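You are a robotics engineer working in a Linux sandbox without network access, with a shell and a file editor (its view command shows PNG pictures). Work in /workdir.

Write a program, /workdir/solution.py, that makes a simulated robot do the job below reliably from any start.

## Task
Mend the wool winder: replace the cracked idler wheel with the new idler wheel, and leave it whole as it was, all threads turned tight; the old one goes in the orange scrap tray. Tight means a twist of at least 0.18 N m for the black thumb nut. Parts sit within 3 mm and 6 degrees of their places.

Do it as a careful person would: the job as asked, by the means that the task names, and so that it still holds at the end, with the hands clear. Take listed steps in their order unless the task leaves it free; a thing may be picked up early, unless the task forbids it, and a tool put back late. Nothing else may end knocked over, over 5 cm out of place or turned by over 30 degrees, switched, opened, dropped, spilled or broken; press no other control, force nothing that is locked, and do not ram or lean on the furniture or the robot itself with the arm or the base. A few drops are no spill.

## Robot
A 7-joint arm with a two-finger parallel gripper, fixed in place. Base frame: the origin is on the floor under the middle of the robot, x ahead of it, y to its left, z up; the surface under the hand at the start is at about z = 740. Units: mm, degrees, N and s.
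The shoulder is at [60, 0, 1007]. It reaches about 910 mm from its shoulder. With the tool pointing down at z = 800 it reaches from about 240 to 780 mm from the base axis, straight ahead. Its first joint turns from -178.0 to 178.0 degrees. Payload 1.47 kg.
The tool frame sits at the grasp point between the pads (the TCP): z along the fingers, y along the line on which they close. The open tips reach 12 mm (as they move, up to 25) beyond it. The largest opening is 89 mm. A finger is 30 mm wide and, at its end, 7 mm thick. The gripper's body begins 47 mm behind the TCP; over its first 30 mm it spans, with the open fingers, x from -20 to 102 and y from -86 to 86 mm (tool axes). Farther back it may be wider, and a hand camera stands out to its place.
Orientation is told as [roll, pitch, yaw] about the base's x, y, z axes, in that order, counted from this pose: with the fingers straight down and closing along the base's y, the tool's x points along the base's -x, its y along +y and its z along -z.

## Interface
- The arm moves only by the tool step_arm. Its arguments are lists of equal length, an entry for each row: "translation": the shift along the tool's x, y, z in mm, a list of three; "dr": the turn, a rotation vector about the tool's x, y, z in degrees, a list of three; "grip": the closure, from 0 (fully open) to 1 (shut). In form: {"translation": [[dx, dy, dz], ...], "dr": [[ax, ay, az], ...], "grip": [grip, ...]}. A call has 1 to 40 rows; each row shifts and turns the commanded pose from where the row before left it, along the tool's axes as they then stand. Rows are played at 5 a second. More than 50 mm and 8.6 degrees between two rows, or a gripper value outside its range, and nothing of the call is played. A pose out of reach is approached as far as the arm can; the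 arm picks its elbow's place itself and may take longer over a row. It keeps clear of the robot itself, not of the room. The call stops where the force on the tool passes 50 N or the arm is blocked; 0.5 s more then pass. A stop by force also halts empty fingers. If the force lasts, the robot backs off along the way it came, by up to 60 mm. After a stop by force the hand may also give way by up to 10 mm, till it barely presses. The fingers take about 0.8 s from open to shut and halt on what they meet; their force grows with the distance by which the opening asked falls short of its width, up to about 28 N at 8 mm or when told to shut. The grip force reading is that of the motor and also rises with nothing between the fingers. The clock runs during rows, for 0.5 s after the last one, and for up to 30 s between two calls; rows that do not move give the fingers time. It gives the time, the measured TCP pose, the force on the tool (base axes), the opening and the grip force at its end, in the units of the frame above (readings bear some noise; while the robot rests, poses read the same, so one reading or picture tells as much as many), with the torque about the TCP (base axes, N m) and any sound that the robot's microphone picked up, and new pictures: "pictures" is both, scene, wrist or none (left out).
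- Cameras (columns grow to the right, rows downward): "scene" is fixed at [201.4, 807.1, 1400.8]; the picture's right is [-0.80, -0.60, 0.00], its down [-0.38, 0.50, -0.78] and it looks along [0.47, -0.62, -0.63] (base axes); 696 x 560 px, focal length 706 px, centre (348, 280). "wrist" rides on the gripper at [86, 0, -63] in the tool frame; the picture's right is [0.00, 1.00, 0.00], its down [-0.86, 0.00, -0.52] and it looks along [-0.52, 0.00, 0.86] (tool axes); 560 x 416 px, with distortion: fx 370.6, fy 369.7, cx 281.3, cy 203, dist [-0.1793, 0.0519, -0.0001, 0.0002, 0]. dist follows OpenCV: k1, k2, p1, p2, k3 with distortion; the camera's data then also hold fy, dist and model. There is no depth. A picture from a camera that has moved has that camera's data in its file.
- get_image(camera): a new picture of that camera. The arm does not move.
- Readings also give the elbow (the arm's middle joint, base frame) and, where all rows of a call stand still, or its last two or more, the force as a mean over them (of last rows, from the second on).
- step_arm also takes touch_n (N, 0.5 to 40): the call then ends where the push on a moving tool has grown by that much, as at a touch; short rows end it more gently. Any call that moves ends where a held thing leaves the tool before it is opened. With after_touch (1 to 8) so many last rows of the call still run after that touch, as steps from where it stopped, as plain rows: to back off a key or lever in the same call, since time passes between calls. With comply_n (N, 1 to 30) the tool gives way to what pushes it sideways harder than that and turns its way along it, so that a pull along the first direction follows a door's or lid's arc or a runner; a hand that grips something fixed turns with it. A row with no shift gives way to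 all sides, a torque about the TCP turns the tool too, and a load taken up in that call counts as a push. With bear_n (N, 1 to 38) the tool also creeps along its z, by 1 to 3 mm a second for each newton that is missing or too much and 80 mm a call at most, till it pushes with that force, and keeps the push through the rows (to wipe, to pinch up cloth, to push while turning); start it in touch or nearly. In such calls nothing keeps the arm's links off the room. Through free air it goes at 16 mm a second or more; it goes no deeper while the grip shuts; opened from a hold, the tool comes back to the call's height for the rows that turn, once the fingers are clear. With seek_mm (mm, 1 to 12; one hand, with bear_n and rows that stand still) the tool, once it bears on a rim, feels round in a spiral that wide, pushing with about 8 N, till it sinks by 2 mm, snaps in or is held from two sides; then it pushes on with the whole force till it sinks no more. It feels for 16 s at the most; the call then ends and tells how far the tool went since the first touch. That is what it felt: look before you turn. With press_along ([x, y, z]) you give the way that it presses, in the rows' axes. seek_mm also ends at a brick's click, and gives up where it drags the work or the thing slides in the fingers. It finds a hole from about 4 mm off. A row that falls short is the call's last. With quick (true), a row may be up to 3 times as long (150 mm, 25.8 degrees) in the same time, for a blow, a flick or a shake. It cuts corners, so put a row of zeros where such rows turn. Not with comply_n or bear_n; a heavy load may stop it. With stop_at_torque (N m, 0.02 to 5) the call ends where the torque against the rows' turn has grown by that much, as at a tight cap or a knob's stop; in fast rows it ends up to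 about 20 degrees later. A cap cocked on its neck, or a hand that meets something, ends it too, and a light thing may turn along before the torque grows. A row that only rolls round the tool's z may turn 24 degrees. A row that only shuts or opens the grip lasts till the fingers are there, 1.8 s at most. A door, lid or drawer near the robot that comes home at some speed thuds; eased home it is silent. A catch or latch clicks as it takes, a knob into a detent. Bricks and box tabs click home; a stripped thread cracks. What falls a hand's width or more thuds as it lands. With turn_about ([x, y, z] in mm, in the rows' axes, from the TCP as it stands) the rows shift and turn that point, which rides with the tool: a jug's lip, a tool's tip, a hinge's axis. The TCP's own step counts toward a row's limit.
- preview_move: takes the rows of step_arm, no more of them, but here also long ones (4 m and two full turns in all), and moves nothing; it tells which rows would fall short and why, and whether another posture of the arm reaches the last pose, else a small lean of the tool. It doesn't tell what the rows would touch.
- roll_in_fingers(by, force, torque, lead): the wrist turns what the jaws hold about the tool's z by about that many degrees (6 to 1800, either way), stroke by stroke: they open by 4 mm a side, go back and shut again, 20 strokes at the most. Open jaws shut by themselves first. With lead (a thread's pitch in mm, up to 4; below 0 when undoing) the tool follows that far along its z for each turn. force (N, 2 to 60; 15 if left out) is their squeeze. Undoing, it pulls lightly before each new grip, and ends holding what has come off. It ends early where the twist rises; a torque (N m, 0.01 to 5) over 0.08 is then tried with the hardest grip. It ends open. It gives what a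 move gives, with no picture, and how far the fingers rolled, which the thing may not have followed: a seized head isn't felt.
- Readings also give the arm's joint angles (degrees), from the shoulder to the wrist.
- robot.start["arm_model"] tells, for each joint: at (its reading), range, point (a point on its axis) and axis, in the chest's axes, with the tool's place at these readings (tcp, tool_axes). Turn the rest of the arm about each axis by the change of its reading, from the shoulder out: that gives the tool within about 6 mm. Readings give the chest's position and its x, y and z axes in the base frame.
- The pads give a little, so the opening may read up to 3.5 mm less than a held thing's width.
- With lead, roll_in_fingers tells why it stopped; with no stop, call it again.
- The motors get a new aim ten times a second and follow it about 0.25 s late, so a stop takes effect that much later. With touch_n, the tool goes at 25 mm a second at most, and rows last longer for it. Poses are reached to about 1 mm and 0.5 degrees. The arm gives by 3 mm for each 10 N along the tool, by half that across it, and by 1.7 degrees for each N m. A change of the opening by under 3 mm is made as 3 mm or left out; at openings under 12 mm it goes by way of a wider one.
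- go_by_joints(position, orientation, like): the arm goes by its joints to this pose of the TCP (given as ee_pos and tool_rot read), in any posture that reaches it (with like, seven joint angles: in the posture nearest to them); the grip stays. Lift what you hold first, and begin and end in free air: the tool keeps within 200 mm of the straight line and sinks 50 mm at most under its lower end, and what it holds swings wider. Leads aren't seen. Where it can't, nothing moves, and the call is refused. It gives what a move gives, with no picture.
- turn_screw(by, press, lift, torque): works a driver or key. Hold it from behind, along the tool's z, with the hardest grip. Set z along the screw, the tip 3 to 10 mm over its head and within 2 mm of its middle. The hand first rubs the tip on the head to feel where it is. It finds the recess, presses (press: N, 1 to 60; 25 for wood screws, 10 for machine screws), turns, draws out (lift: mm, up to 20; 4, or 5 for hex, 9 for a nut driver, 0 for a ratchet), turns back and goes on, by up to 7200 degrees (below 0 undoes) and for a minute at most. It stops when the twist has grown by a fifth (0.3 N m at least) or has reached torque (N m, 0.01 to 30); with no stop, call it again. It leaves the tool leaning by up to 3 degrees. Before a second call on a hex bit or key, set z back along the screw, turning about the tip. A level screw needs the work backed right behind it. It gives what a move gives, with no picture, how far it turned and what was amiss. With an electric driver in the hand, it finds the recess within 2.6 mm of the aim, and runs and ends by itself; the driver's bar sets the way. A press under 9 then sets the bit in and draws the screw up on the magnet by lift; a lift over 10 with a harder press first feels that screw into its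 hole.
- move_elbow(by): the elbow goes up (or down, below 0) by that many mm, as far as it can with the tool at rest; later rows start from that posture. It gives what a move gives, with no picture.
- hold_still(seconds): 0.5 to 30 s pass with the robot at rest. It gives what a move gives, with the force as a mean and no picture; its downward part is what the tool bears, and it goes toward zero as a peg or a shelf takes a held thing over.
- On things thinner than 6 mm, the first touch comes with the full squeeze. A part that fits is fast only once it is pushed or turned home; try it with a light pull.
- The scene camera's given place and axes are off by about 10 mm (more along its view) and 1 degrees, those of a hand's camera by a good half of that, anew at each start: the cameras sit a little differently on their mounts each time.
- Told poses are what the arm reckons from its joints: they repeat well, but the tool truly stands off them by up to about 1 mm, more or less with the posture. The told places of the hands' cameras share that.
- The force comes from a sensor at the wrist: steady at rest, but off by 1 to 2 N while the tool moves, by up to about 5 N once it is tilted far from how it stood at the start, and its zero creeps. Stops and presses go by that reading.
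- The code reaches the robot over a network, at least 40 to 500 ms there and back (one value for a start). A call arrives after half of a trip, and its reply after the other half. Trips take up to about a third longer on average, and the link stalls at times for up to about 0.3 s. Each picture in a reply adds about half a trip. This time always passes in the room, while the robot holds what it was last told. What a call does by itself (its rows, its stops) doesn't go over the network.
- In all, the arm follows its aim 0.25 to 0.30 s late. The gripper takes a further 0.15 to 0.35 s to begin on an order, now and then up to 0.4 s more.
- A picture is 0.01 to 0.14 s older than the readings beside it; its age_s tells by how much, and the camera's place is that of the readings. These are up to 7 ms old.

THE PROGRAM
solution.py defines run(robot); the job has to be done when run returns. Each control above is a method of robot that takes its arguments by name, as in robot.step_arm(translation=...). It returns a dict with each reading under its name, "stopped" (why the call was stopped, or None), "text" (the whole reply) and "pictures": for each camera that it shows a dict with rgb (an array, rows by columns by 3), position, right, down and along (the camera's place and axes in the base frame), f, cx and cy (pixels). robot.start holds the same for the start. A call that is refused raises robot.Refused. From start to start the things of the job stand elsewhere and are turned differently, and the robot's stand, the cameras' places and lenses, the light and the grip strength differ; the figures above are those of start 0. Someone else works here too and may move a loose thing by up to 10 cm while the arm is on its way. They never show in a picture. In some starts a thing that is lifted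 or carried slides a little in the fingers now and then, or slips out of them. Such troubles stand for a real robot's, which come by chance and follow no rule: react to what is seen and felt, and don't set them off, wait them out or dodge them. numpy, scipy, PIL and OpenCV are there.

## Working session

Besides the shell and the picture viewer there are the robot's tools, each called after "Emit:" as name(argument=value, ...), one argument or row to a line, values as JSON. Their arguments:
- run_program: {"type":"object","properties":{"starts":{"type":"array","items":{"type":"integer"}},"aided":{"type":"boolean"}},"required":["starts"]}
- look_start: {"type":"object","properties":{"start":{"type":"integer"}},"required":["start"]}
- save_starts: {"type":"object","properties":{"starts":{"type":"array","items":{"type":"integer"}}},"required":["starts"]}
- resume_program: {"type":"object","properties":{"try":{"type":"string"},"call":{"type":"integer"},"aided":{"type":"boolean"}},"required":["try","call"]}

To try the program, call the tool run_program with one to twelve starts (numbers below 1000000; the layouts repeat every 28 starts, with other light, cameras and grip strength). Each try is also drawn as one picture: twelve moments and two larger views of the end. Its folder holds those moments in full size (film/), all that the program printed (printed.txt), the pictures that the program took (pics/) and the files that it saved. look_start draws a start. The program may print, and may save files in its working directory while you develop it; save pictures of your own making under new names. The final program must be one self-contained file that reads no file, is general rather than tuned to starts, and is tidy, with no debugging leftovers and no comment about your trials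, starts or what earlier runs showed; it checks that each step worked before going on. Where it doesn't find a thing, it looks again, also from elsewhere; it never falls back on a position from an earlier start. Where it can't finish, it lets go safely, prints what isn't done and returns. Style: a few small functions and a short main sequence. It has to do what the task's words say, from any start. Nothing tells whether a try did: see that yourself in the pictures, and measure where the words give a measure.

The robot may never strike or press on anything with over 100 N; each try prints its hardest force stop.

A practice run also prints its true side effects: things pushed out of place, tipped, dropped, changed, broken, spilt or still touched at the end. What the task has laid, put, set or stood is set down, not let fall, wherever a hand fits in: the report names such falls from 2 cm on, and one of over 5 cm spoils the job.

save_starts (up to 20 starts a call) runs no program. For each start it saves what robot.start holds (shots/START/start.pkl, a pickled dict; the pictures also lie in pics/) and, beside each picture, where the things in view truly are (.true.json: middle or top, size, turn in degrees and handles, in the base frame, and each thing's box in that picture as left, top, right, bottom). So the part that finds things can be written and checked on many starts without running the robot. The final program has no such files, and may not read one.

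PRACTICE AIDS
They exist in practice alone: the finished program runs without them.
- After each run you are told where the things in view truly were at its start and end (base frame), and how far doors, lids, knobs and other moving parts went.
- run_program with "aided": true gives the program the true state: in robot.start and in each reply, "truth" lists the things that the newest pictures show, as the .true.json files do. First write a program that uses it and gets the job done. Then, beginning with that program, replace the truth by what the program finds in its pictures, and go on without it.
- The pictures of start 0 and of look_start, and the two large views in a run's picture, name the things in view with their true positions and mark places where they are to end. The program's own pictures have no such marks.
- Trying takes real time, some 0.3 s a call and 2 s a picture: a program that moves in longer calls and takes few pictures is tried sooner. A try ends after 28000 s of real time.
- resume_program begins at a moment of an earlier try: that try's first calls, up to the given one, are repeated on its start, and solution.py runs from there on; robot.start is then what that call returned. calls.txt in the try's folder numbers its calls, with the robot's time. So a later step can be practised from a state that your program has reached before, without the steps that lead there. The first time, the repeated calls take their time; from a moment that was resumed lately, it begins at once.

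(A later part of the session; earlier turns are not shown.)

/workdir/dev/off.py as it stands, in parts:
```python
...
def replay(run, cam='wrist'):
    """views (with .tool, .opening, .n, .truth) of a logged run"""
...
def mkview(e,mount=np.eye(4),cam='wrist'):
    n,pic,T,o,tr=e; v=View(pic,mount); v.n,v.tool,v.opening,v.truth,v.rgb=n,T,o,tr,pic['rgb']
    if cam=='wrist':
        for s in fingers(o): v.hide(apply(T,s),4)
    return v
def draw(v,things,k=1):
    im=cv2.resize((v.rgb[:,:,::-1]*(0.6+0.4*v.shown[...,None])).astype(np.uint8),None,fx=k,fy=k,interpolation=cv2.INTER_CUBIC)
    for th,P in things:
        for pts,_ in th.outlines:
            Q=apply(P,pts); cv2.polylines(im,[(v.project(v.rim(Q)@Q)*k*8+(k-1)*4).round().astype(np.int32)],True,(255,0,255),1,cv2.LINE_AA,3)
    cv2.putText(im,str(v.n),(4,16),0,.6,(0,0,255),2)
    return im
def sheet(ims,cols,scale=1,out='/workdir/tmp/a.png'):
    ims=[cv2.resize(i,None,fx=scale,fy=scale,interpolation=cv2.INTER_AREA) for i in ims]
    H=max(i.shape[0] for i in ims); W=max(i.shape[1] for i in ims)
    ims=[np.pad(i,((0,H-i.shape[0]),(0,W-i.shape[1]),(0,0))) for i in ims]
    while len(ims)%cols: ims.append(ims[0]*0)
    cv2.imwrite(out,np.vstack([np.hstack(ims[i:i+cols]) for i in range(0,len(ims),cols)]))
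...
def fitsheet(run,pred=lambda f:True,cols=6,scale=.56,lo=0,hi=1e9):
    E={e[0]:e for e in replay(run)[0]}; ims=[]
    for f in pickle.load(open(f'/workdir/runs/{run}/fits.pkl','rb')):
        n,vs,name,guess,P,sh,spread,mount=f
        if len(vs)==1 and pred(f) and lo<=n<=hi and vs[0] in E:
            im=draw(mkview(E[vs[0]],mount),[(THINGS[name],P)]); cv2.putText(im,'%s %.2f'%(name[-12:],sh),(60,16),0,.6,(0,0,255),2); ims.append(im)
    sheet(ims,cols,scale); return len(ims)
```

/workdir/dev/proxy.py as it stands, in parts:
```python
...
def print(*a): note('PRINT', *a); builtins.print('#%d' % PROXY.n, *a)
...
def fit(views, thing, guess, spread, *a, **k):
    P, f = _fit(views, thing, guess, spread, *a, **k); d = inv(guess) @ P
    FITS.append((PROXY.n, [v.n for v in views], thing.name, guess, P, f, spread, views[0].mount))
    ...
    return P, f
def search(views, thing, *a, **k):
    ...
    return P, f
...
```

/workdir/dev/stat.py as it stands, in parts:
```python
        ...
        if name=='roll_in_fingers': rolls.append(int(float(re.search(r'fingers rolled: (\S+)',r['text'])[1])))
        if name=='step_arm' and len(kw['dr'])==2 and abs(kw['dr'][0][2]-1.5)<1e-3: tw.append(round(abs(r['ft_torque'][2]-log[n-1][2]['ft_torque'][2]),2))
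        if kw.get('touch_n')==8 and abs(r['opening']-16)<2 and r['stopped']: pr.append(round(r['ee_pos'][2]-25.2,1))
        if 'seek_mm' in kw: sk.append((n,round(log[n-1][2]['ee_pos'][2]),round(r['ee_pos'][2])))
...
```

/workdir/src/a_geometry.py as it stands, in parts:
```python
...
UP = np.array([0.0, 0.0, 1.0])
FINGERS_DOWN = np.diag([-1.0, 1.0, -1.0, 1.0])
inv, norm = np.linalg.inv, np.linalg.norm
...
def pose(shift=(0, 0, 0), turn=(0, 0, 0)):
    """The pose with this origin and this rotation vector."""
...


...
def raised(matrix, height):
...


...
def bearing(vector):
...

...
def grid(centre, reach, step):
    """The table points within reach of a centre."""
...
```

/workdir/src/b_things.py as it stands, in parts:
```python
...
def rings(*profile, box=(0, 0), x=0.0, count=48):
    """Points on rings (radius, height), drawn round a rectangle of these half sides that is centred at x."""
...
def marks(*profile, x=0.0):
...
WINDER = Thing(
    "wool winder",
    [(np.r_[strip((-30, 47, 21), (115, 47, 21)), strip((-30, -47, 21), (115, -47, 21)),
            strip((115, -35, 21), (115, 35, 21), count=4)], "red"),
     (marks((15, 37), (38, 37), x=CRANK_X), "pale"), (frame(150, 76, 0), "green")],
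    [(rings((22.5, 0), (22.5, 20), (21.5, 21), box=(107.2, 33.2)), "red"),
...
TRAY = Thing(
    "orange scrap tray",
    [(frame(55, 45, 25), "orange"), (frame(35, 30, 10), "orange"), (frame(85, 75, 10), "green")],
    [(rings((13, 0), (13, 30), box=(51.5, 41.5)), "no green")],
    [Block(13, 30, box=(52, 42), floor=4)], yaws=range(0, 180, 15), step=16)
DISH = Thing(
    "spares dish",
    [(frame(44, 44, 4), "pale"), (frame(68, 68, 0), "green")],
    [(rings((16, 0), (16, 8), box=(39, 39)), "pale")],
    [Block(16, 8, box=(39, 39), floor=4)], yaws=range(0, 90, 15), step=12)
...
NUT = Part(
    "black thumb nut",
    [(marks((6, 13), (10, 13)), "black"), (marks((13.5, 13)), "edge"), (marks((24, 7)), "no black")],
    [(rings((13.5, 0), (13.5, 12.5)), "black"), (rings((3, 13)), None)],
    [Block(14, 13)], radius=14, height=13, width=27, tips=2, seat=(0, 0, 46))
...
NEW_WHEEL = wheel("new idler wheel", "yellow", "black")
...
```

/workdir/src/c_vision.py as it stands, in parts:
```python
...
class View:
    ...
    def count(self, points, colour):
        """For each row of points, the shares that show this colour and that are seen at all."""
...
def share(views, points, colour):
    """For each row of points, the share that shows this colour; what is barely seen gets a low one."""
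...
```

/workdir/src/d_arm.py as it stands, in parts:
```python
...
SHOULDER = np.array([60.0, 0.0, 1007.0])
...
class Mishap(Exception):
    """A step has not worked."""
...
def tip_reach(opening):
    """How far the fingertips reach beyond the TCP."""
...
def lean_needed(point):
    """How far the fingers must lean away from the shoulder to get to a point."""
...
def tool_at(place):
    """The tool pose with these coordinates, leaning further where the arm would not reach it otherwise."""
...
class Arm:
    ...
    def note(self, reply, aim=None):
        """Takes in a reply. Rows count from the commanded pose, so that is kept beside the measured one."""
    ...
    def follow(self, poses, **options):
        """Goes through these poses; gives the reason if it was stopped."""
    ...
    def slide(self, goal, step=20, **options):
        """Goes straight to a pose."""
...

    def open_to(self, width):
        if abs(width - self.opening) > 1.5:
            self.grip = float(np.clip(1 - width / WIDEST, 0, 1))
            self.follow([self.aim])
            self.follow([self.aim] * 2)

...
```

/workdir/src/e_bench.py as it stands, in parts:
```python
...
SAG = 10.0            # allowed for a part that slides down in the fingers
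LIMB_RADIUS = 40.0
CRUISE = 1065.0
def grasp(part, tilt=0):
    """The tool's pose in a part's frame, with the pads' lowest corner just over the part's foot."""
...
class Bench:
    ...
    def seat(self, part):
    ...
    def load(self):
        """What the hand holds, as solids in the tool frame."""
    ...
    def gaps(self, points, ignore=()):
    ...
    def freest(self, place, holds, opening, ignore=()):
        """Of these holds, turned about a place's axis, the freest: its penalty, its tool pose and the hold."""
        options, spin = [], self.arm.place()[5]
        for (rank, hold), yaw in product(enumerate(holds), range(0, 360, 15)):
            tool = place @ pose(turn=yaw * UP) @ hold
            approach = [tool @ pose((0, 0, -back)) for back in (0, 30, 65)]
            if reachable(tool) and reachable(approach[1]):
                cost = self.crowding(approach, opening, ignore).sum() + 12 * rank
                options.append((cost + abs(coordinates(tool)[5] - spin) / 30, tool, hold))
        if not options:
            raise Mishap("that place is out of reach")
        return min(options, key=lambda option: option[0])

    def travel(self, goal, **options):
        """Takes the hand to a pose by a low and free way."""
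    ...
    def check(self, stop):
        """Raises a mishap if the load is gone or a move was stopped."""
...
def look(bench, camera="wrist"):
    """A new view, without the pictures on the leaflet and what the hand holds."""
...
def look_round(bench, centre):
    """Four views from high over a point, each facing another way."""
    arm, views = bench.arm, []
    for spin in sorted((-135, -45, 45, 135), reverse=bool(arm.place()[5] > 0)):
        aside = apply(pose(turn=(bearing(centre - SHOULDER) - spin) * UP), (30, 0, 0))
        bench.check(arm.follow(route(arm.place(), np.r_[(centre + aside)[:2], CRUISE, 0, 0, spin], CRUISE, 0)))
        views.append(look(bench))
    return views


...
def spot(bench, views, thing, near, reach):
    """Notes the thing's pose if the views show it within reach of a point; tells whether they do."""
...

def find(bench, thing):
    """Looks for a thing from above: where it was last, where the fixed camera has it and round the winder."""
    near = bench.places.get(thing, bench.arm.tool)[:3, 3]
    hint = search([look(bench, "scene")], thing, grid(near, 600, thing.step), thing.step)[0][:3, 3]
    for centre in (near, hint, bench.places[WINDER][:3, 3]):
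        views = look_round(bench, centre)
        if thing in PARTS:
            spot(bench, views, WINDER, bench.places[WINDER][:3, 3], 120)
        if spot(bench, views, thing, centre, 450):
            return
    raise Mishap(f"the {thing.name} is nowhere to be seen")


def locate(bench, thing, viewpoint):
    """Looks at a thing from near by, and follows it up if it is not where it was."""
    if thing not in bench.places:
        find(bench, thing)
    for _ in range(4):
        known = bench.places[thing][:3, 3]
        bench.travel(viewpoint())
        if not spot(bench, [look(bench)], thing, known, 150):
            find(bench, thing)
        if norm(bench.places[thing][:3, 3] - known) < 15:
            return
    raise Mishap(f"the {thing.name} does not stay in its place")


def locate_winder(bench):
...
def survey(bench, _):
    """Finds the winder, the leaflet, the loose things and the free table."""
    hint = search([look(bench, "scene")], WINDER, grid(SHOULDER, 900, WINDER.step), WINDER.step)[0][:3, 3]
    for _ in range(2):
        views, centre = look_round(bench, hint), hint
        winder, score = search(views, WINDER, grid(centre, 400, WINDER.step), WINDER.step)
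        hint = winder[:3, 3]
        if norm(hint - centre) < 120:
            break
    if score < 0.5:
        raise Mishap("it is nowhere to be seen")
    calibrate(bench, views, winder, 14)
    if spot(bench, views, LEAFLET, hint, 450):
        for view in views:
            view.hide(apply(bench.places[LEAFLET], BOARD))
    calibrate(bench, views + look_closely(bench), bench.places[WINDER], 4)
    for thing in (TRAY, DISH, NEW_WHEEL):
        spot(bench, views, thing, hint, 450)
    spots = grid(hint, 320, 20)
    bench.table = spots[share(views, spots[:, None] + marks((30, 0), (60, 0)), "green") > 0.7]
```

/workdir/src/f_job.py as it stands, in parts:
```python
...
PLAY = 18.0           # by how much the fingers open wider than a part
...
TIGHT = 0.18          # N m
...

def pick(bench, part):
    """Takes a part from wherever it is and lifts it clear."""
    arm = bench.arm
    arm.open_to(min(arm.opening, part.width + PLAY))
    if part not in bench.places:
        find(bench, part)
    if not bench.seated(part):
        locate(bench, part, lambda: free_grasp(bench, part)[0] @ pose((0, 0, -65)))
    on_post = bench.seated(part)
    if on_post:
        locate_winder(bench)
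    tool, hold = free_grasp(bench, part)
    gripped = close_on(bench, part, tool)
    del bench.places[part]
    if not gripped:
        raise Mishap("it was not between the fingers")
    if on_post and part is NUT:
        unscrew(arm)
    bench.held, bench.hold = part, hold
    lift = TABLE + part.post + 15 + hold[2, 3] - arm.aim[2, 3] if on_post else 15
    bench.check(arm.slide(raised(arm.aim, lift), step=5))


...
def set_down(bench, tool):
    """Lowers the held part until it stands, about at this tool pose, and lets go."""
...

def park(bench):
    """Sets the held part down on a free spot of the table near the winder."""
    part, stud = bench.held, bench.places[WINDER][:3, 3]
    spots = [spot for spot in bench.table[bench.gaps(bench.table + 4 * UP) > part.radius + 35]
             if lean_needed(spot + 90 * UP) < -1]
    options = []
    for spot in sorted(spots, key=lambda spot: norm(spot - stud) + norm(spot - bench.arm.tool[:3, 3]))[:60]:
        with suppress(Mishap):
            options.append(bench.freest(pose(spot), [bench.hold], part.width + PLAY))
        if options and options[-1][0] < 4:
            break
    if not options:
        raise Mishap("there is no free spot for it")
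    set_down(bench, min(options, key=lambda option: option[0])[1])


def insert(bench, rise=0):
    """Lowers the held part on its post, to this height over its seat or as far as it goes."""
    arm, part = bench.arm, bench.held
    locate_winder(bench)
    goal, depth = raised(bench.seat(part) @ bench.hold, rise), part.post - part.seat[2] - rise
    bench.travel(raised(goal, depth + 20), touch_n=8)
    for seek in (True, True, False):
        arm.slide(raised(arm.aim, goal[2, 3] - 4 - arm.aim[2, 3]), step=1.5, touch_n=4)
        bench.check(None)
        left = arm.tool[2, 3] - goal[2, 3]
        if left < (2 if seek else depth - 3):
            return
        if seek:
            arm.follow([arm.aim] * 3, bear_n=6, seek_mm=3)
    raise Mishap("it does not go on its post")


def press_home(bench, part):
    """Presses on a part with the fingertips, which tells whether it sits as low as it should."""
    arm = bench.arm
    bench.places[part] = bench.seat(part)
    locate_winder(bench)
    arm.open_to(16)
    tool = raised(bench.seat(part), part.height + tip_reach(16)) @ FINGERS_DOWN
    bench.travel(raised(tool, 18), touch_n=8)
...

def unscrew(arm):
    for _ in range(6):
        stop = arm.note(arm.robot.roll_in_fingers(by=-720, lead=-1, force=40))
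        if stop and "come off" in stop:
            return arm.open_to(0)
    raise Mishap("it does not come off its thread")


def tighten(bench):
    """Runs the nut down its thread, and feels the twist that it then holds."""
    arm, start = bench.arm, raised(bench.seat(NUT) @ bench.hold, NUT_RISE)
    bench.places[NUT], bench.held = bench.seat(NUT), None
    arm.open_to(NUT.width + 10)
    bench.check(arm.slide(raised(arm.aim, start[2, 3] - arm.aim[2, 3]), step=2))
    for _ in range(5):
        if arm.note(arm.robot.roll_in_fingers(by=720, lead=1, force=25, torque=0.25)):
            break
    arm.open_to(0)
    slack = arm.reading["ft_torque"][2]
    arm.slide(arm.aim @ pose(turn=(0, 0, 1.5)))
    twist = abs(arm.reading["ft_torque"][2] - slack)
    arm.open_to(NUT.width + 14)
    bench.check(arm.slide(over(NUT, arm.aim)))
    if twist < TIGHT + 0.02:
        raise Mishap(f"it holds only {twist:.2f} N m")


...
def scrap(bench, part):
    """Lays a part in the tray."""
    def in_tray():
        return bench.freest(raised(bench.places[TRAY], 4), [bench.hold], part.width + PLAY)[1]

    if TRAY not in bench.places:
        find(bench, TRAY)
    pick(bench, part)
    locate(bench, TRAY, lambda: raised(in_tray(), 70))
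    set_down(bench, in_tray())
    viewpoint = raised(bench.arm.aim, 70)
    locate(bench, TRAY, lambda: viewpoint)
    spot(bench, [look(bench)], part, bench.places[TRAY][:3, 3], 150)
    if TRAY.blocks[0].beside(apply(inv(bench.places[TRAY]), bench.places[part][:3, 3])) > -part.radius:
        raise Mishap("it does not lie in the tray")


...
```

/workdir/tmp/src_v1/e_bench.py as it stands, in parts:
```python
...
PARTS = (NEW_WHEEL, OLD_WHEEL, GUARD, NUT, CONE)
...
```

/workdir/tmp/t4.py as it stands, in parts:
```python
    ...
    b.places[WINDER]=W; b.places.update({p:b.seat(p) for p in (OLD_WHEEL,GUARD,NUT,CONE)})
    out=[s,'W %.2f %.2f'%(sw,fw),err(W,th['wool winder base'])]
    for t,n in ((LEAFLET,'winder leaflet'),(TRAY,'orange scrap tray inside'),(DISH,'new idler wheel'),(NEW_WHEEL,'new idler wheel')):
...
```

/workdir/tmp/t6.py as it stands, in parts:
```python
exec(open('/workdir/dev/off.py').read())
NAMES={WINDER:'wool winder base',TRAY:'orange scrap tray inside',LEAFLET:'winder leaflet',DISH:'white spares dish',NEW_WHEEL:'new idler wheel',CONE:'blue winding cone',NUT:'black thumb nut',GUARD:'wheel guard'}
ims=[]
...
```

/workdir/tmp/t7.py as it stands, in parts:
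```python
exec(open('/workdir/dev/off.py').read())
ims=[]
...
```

```bash
cd /workdir && cat > dev/trouble.py <<'E'
import sys,re,pickle,glob,numpy as np
from scipy.spatial.transform import Rotation as R
np.set_printoptions(precision=0,suppress=True,linewidth=200)
W={'new idler wheel':51.5,'cracked idler wheel':51,'wheel guard':58,'black thumb nut':26.7,'blue winding cone':35}
for d in sorted(glob.glob(f'/workdir/runs/{sys.argv[1]}_*'),key=lambda d:int(d.split('start')[1])):
    log=pickle.load(open(d+'/log.pkl','rb')); last={}; rel={}; out=[]; prevheld=None
    for n,(name,kw,r) in enumerate(log):
        if 'ee_pos' not in r: continue
        p=np.array(r['ee_pos']); M=R.from_euler('xyz',r['tool_rot'],degrees=True).as_matrix(); held=None
        for t in r.get('truth',[]) or []:
            if 'centre' not in t or t['name'] in('crank wheel','cone spindle'): continue
            c=np.array(t['centre']); k=t['name']; q=M.T@(c-p)
            if k in W and abs(r['opening']-W[k])<4 and r['gripper_force']>15 and np.linalg.norm(q[:2])<25 and -60<q[2]<0:
                held=k
                if k in rel and (np.linalg.norm(q-rel[k][0])>2.9 or abs(t['tilt']-rel[k][1])>3) and name!='roll_in_fingers': out.append(f'#{n} SLIDE {k} {q-rel[k][0]} tilt {t["tilt"]} z {c[2]}')
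                rel[k]=(q,t['tilt'])
            else:
                was=rel.pop(k,None)
                if k in last and np.linalg.norm(c-last[k])>(8 if was is None else 4) and name!='roll_in_fingers': out.append(f'#{n} {"DROP" if was else "MOVED"} {k} {last[k]} by {c-last[k]} tilt {t.get("tilt")} hand {np.linalg.norm(p-last[k]):.0f} away')
            last[k]=c
    print(d.split('/')[-1],*out,sep='\n   ')
E
python3 dev/trouble.py 012; python3 dev/trouble.py 011
```

```text
012_start40
012_start41
012_start42
012_start43
012_start44
012_start45
   #79 SLIDE cracked idler wheel [ 1.  0. -6.] tilt 0 z 816.0
012_start46
012_start47
   #79 DROP black thumb nut [325. 457. 796.] by [ -1.  -8. -50.] tilt 180 hand 23 away
012_start48
   #80 SLIDE cracked idler wheel [-0.  0. -7.] tilt 1 z 855.0
   #102 SLIDE new idler wheel [-0. -0. -0.] tilt 6 z 889.0
   #103 SLIDE new idler wheel [ 0.  0. -0.] tilt 0 z 888.0
   #119 SLIDE new idler wheel [ 1. -0.  0.] tilt 11 z 890.0
   #120 SLIDE new idler wheel [ 0. -0. -1.] tilt 20 z 849.0
   #122 SLIDE new idler wheel [-0. -0.  0.] tilt 1 z 826.0
012_start49
012_start50
   #136 MOVED blue winding cone [742. 146. 784.] by [59. 64.  0.] tilt 0 hand 152 away
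012_start51
   #204 SLIDE blue winding cone [-0.  0. -8.] tilt 0 z 877.0
011_start0
   #132 SLIDE new idler wheel [-1.  0. -0.] tilt 11 z 803.0
   #133 SLIDE new idler wheel [0. 0. 0.] tilt 15 z 803.0
   #139 DROP new idler wheel [537. 180. 754.] by [-1. -1. -7.] tilt 0 hand 18 away
   #166 MOVED blue winding cone [536. 293. 784.] by [-74.  26.   0.] tilt 0 hand 115 away
   #201 SLIDE black thumb nut [-1. -1. -0.] tilt 6 z 1044.0
   #203 SLIDE black thumb nut [1. 0. 1.] tilt 15 z 1046.0
   #207 SLIDE black thumb nut [-0. -1. -0.] tilt 6 z 1044.0
   #245 SLIDE blue winding cone [-1.  0. -0.] tilt 6 z 1047.0
   #247 SLIDE blue winding cone [ 1. -0. -0.] tilt 15 z 1048.0
   #251 SLIDE blue winding cone [-1. -1.  0.] tilt 6 z 1048.0
011_start15
011_start27
   #52 SLIDE black thumb nut [ 0. -0.  3.] tilt 0 z 764.0
   #142 MOVED wheel guard [556. 486. 744.] by [50. 36.  0.] tilt 0 hand 35 away
   #144 MOVED wheel guard [606. 522. 744.] by [-24.  -6.   0.] tilt 0 hand 65 away
   #241 SLIDE blue winding cone [  0.  -0. -15.] tilt 0 z 785.0
```

```bash
cd /workdir && cat > dev/shares.py <<'E'
import sys,pickle,glob,collections,numpy as np
np.set_printoptions(precision=2,suppress=True,linewidth=220)
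S=collections.defaultdict(list)
for d in sorted(sum([glob.glob(f'/workdir/runs/{a}_*') for a in sys.argv[1:]],[])):
    best={}
    for n,vs,name,guess,P,sh,spread,mount in pickle.load(open(d+'/fits.pkl','rb')):
        key=(n,name,len(vs),spread[0]); 
        if sh>=best.get(key,(0,))[0]: best[key]=(sh,np.linalg.norm((P-guess)[:3,3]),P[2,3]>750)
    for (n,name,nv,sp),(sh,mv,high) in best.items(): S[(name,'last' if sp==5 else 'multi' if nv>1 else 'look','seat' if high else '')].append((round(sh,2),d.split('start')[1]+'#%d'%n,round(mv,1)))
for k in sorted(S): v=sorted(S[k]); print(k,len(v),'median',v[len(v)//2][0],'low',[(float(a),b) for a,b,c in v[:4]],'maxmove',max((c,b) for a,b,c in v) if k[1]=='last' else '')
E
python3 dev/shares.py 012
```

```text
('black thumb nut', 'last', '') 10 median 0.85 low [(0.77, '43#163'), (0.79, '42#171'), (0.81, '45#185'), (0.82, '41#159')] maxmove (np.float64(0.5), '49#162')
('black thumb nut', 'last', 'seat') 12 median 0.54 low [(0.5, '50#42'), (0.52, '45#39'), (0.53, '42#39'), (0.53, '51#40')] maxmove (np.float64(1.3), '48#39')
('black thumb nut', 'look', '') 10 median 0.86 low [(0.77, '43#159'), (0.78, '50#163'), (0.81, '42#167'), (0.84, '41#155')] maxmove 
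('blue winding cone', 'last', '') 11 median 0.87 low [(0.82, '48#198'), (0.83, '50#203'), (0.83, '50#218'), (0.84, '42#206')] maxmove (np.float64(0.3), '50#203')
('blue winding cone', 'last', 'seat') 12 median 0.74 low [(0.55, '48#24'), (0.61, '49#24'), (0.66, '45#24'), (0.71, '41#24')] maxmove (np.float64(1.6), '48#24')
('blue winding cone', 'look', '') 12 median 0.84 low [(0.76, '50#199'), (0.78, '48#194'), (0.8, '42#202'), (0.8, '50#197')] maxmove 
('cracked idler wheel', 'last', 'seat') 11 median 0.77 low [(0.75, '41#74'), (0.75, '45#74'), (0.75, '49#74'), (0.75, '50#79')] maxmove (np.float64(0.5), '51#81')
('cracked idler wheel', 'look', '') 10 median 0.86 low [(0.77, '41#89'), (0.81, '49#89'), (0.85, '40#89'), (0.85, '46#94')] maxmove 
('cracked idler wheel', 'look', 'seat') 1 median 0.28 low [(0.28, '45#114')] maxmove 
('leaflet', 'multi', '') 12 median 0.72 low [(0.61, '48#10'), (0.63, '42#10'), (0.64, '50#10'), (0.69, '43#10')] maxmove 
('new idler wheel', 'last', '') 21 median 0.96 low [(0.92, '49#111'), (0.92, '51#118'), (0.93, '45#136'), (0.93, '48#115')] maxmove (np.float64(1.1), '50#102')
('new idler wheel', 'look', '') 21 median 0.96 low [(0.85, '50#97'), (0.91, '46#97'), (0.95, '42#98'), (0.96, '43#96')] maxmove 
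('new idler wheel', 'multi', '') 13 median 0.93 low [(0.42, '44#18'), (0.82, '50#20'), (0.83, '43#17'), (0.83, '47#17')] maxmove 
('new idler wheel', 'multi', 'seat') 1 median 0.12 low [(0.12, '44#98')] maxmove 
('orange scrap tray', 'look', '') 22 median 0.57 low [(0.38, '45#88'), (0.44, '43#92'), (0.45, '51#95'), (0.47, '45#81')] maxmove 
('orange scrap tray', 'multi', '') 15 median 0.62 low [(0.38, '45#105'), (0.41, '45#97'), (0.56, '40#18'), (0.56, '46#19')] maxmove 
('spares dish', 'multi', '') 12 median 0.7 low [(0.6, '49#18'), (0.64, '40#18'), (0.64, '42#17'), (0.66, '47#17')] maxmove 
('wheel guard', 'last', '') 10 median 0.78 low [(0.68, '45#161'), (0.7, '43#139'), (0.76, '44#152'), (0.76, '51#142')] maxmove (np.float64(0.6), '40#135')
('wheel guard', 'last', 'seat') 11 median 0.69 low [(0.61, '44#59'), (0.62, '40#59'), (0.62, '43#64'), (0.68, '42#63')] maxmove (np.float64(1.4), '48#61')
('wheel guard', 'look', '') 10 median 0.82 low [(0.72, '40#131'), (0.72, '42#142'), (0.76, '49#134'), (0.81, '41#131')] maxmove 
('wool winder', 'look', '') 126 median 0.87 low [(0.62, '43#212'), (0.63, '50#232'), (0.64, '40#208'), (0.66, '46#23')] maxmove 
('wool winder', 'multi', '') 26 median 0.81 low [(0.6, '44#98'), (0.76, '43#10'), (0.77, '47#17'), (0.77, '48#17')] maxmove 
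```

```bash
cd /workdir && cat > tmp/t8.py <<'E'
exec(open('/workdir/dev/off.py').read())
cases=[]
for s in (40,41,42,43,44,45,46,48,49,50,51):
    run=f'012_start{s}'; E={e[0]:e for e in replay(run)[0]}; seen=set()
    for n,vs,name,guess,P,sh,spread,mount in pickle.load(open(f'runs/{run}/fits.pkl','rb')):
        if name==TRAY.name and len(vs)==1 and vs[0] not in seen and len(seen)<1+(s in(45,43,51)):
            seen.add(vs[0]); v=mkview(E[vs[0]],mount); t=v.truth['orange scrap tray inside']; cases.append((v,pose([*t['top'][:2],740],t['yaw']*UP)))
def score(prof,box,col='no green'):
    T=replace(TRAY,outlines=[(rings(*prof,box=box),col)]); R=[fit([v],T,G,(10,10,0,0,0,6),4) for v,G in cases]
    f=np.array([r[1] for r in R]); e=np.array([norm((r[0]-G)[:3,3]) for r,(v,G) in zip(R,cases)]); print(prof,box,col,'%.2f %.2f'%(f.mean(),f.min()),'%.1f %.1f'%(e.mean(),e.max())); return R,T
score(((13,0),(13,30)),(51.5,41.5),'orange')
for r,b in ((13,(51.5,41.5)),(10,(54.5,44.5)),(13,(52.5,42.5)),(16,(49,39)),(10,(55.5,45.5))):
    for d in (0,4,8): R,T=score(((r-d,0),(r,28),(r-1,30)),b)
R,T=score(((9,0),(13,28),(12,30)),(52,42))
sheet([draw(v,[(T,r[0])]) for r,(v,G) in list(zip(R,cases))[:6]],3,.8)
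E
python3 tmp/t8.py
```

```text
((13, 0), (13, 30)) (51.5, 41.5) orange 0.49 0.37 2.8 4.8
((13, 0), (13, 28), (12, 30)) (51.5, 41.5) no green 0.88 0.68 2.1 3.1
((9, 0), (13, 28), (12, 30)) (51.5, 41.5) no green 0.80 0.72 2.6 3.5
((5, 0), (13, 28), (12, 30)) (51.5, 41.5) no green 0.81 0.57 2.1 4.8
((10, 0), (10, 28), (9, 30)) (54.5, 44.5) no green 0.87 0.63 2.1 2.9
((6, 0), (10, 28), (9, 30)) (54.5, 44.5) no green 0.79 0.71 2.6 3.5
((2, 0), (10, 28), (9, 30)) (54.5, 44.5) no green 0.77 0.53 1.9 4.7
((13, 0), (13, 28), (12, 30)) (52.5, 42.5) no green 0.85 0.64 2.4 3.4
((9, 0), (13, 28), (12, 30)) (52.5, 42.5) no green 0.78 0.68 1.4 2.3
((5, 0), (13, 28), (12, 30)) (52.5, 42.5) no green 0.79 0.62 2.0 3.7
((16, 0), (16, 28), (15, 30)) (49, 39) no green 0.78 0.63 2.2 3.1
((12, 0), (16, 28), (15, 30)) (49, 39) no green 0.81 0.67 2.0 2.9
((8, 0), (16, 28), (15, 30)) (49, 39) no green 0.80 0.71 2.4 4.2
((10, 0), (10, 28), (9, 30)) (55.5, 45.5) no green 0.85 0.66 2.7 3.7
((6, 0), (10, 28), (9, 30)) (55.5, 45.5) no green 0.77 0.60 1.4 2.2
((2, 0), (10, 28), (9, 30)) (55.5, 45.5) no green 0.78 0.64 2.1 3.7
((9, 0), (13, 28), (12, 30)) (52, 42) no green 0.75 0.60 2.0 2.8
```

View /workdir/tmp/a.png

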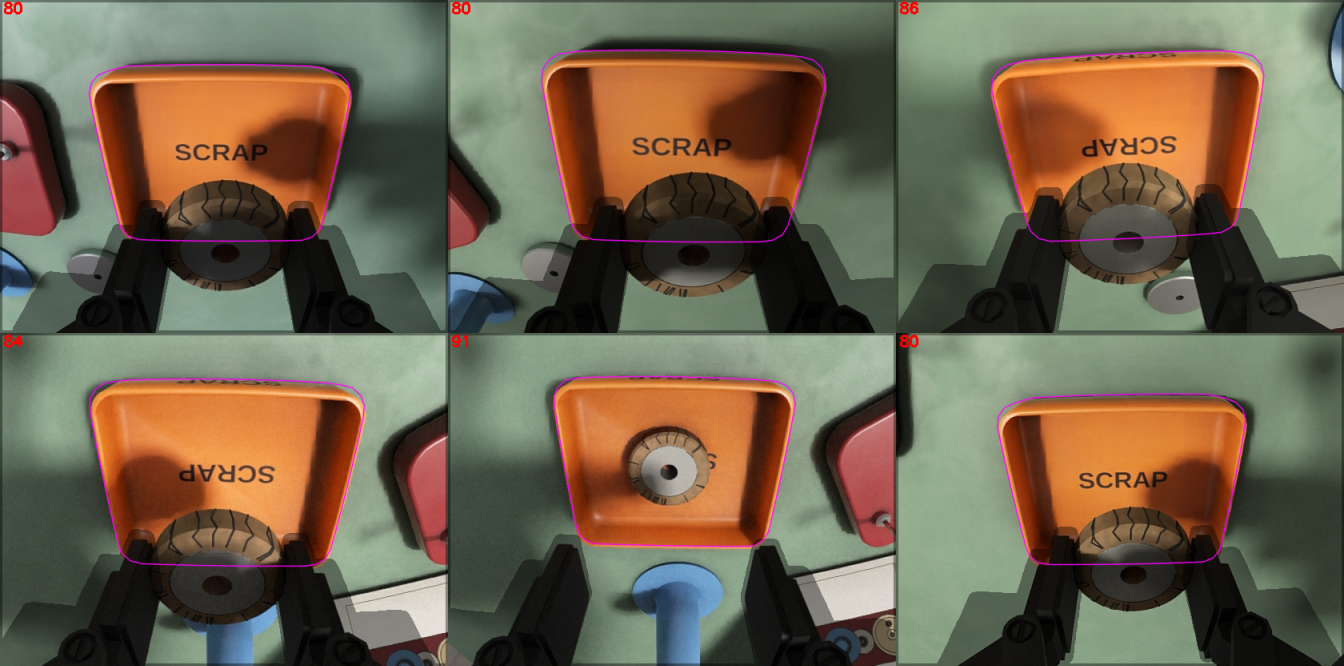

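```bash
cd /workdir && python3 - <<'E'
def edit(p,*pairs):
    s=open(p).read()
    for a,b in pairs:
        assert s.count(a)==1,(p,a,s.count(a)); s=s.replace(a,b)
    open(p,'w').write(s)
def between(p,a,b):
    s=open(p).read(); i=s.index(a); return s[i:s.index(b,i)]
edit('src/d_arm.py',('''    def open_to(self''','''    def unfold(self, point):
        """Goes high over a point, into the posture whose elbow stays up over the leaflet."""
        place = np.r_[point[:2], 1140, 0, 0, np.copysign(135, self.place()[5])]
        angles = Rotation.from_matrix((tool_at(place) @ FINGERS_DOWN)[:3, :3]).as_euler("xyz", degrees=True)
        self.slide(raised(self.aim, place[2] - self.aim[2, 3]))
        with suppress(self.robot.Refused):
            self.note(self.robot.go_by_joints(position=place[:3].tolist(), orientation=angles.tolist(),
                                              like=[bearing(point - SHOULDER), 20, 0, 60, 0, 90, place[5]]))

    def open_to(self'''))
p='src/e_bench.py'
edit(p,('LIMB_RADIUS = 40.0','LIMB_RADIUS = 50.0'),
('+ 12 * rank','+ (30 + 12 * rank if rank else 0)'),
('''    arm, views = bench.arm, []
    for spin''','''    arm, views, span = bench.arm, [], norm((centre - SHOULDER)[:2])
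    centre = SHOULDER + (centre - SHOULDER) * np.clip(span, 380, 740) / span
    for spin'''),
(between(p,'def find(','def locate('),'''def find(bench, thing):
    """Looks for a thing from above: where the fixed camera has it, where it was last and round the winder."""
    winder = bench.places[WINDER][:3, 3]
    hint, score = search([look(bench, "scene")], thing, grid(winder, 480, thing.step), thing.step)
    centres = [bench.places.get(thing, bench.arm.tool)[:3, 3], winder]
    centres.insert(0 if score > 0.7 else 1, hint[:3, 3])
    for centre in centres:
        views = look_round(bench, centre)
        if thing in PARTS:
            spot(bench, views, WINDER, winder, 120)
        if DISH not in bench.places:
            spot(bench, views, DISH, centre, 450)
        if spot(bench, views, thing, centre, 450):
            return
    raise Mishap(f"the {thing.name} is nowhere to be seen")


'''),
('''    for _ in range(2):
        views, centre''','''    bench.arm.unfold(hint)
    for _ in range(2):
        views, centre'''),
('''    spots = grid(hint, 320, 20)
    bench.table = spots[share(views, spots[:, None] + marks((30, 0), (60, 0)), "green") > 0.7]
''','''    spots = np.array([point for point in grid(hint, 400, 15) if lean_needed(point + 90 * UP) < -1])
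    bench.table = spots[share(views, spots[:, None] + marks((25, 0), (50, 0)), "green") > 0.7]
    for thing in (TRAY, NEW_WHEEL):
        if thing not in bench.places:
            find(bench, thing)
'''))
p='src/f_job.py'
edit(p,
(between(p,'def park(','def unscrew('),'''def park(bench):
    """Sets the held part down on the table, near the winder and with room for taking it again."""
    part, spots = bench.held, bench.table
    room = bench.gaps(spots + 4 * UP) - part.radius
    way = norm(spots - bench.places[WINDER][:3, 3], axis=1) + norm(spots - bench.arm.tool[:3, 3], axis=1)
    efforts = np.where(room > 10, way / 10 + 2 * np.maximum(35 - room, 0), np.inf)
    best, least = None, np.inf
    for index in np.argsort(efforts)[:150]:
        if efforts[index] >= least:
            break
        with suppress(Mishap):
            options = [bench.freest(pose(spots[index]), [hold], part.width + PLAY) for hold in (bench.hold, grasp(part))]
            cost = efforts[index] + sum(option[0] for option in options)
            if cost < least:
                best, least = options[0][1], cost
    if best is None:
        raise Mishap("there is no free spot for it")
    try:
        set_down(bench, best)
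    except Mishap:
        bench.table = spots[norm((spots - best[:3, 3])[:, :2], axis=1) > 40]
        raise


def insert(bench, rise=0):
    """Lowers the held part on its post, to this height over its seat or as far as it readily goes."""
    arm, part = bench.arm, bench.held
    locate_winder(bench)
    goal, depth = raised(bench.seat(part) @ bench.hold, rise), part.post - part.seat[2] - rise
    bench.travel(raised(goal, depth + 20), touch_n=8)
    for _ in range(3):
        arm.slide(raised(arm.aim, goal[2, 3] - 4 - arm.aim[2, 3]), step=1.5, touch_n=4)
        bench.check(None)
        if arm.tool[2, 3] - goal[2, 3] > 2:
            arm.follow([arm.aim] * 3, bear_n=7, seek_mm=3)
        if arm.tool[2, 3] - goal[2, 3] < depth - 3:
            return
    raise Mishap("it does not go on its post")


def press_home(bench, part):
    """Presses on a part with the fingertips, which tells whether it sits as low as it should."""
    arm = bench.arm
    bench.places[part] = bench.seat(part)
    locate_winder(bench)
    arm.open_to(16)
    tool = raised(bench.seat(part), part.height + tip_reach(16)) @ FINGERS_DOWN
    bench.travel(raised(tool, 18), touch_n=8)
    arm.slide(raised(tool, -8), step=1.5, touch_n=5)
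    for force in (15, 30):
        if 1.5 < arm.tool[2, 3] - tool[2, 3] < 16:
            arm.follow([arm.aim] * 10, bear_n=force)
    proud = arm.tool[2, 3] - tool[2, 3]
    bench.check(arm.slide(raised(arm.aim, 35)))
    if abs(proud) > 2.4:
        del bench.places[part]
        raise Mishap(f"its top stands {proud:.1f} mm off its height")


'''),
(between(p,'    slack = arm','    arm.open_to(NUT.width + 14)'),'''    slack, twist = arm.reading["ft_torque"][2], 0
    for _ in range(10):
        if twist < TIGHT + 0.05:
            arm.slide(arm.aim @ pose(turn=(0, 0, 0.5)))
            twist = abs(arm.reading["ft_torque"][2] - slack)
'''),
('''    if TRAY not in bench.places:
        find(bench, TRAY)
''',''),
('''    pick(bench, part)
    if bench.hold[2, 2] > -0.99:
        park(bench)
        pick(bench, part)
    if part is NUT:''','''    for _ in range(3):
        pick(bench, part)
        if bench.hold[2, 2] < -0.99:
            break
        park(bench)
    else:
        raise Mishap("it can only be taken at a slant")
    if part is NUT:'''))
edit('dev/stat.py',("abs(kw['dr'][0][2]-1.5)<1e-3: tw.append(round(abs(r['ft_torque'][2]-log[n-1][2]['ft_torque'][2]),2))","abs(kw['dr'][0][2]-0.5)<1e-3: tw.append(r['ft_torque'][2])"),
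("kw.get('touch_n')==8 and abs(r['opening']-16)<2 and r['stopped']","(kw.get('touch_n')==5 or kw.get('bear_n',0)>10) and abs(r['opening']-16)<2"))
E
dev/build.sh dev
```

```text
1117 solution.py
```

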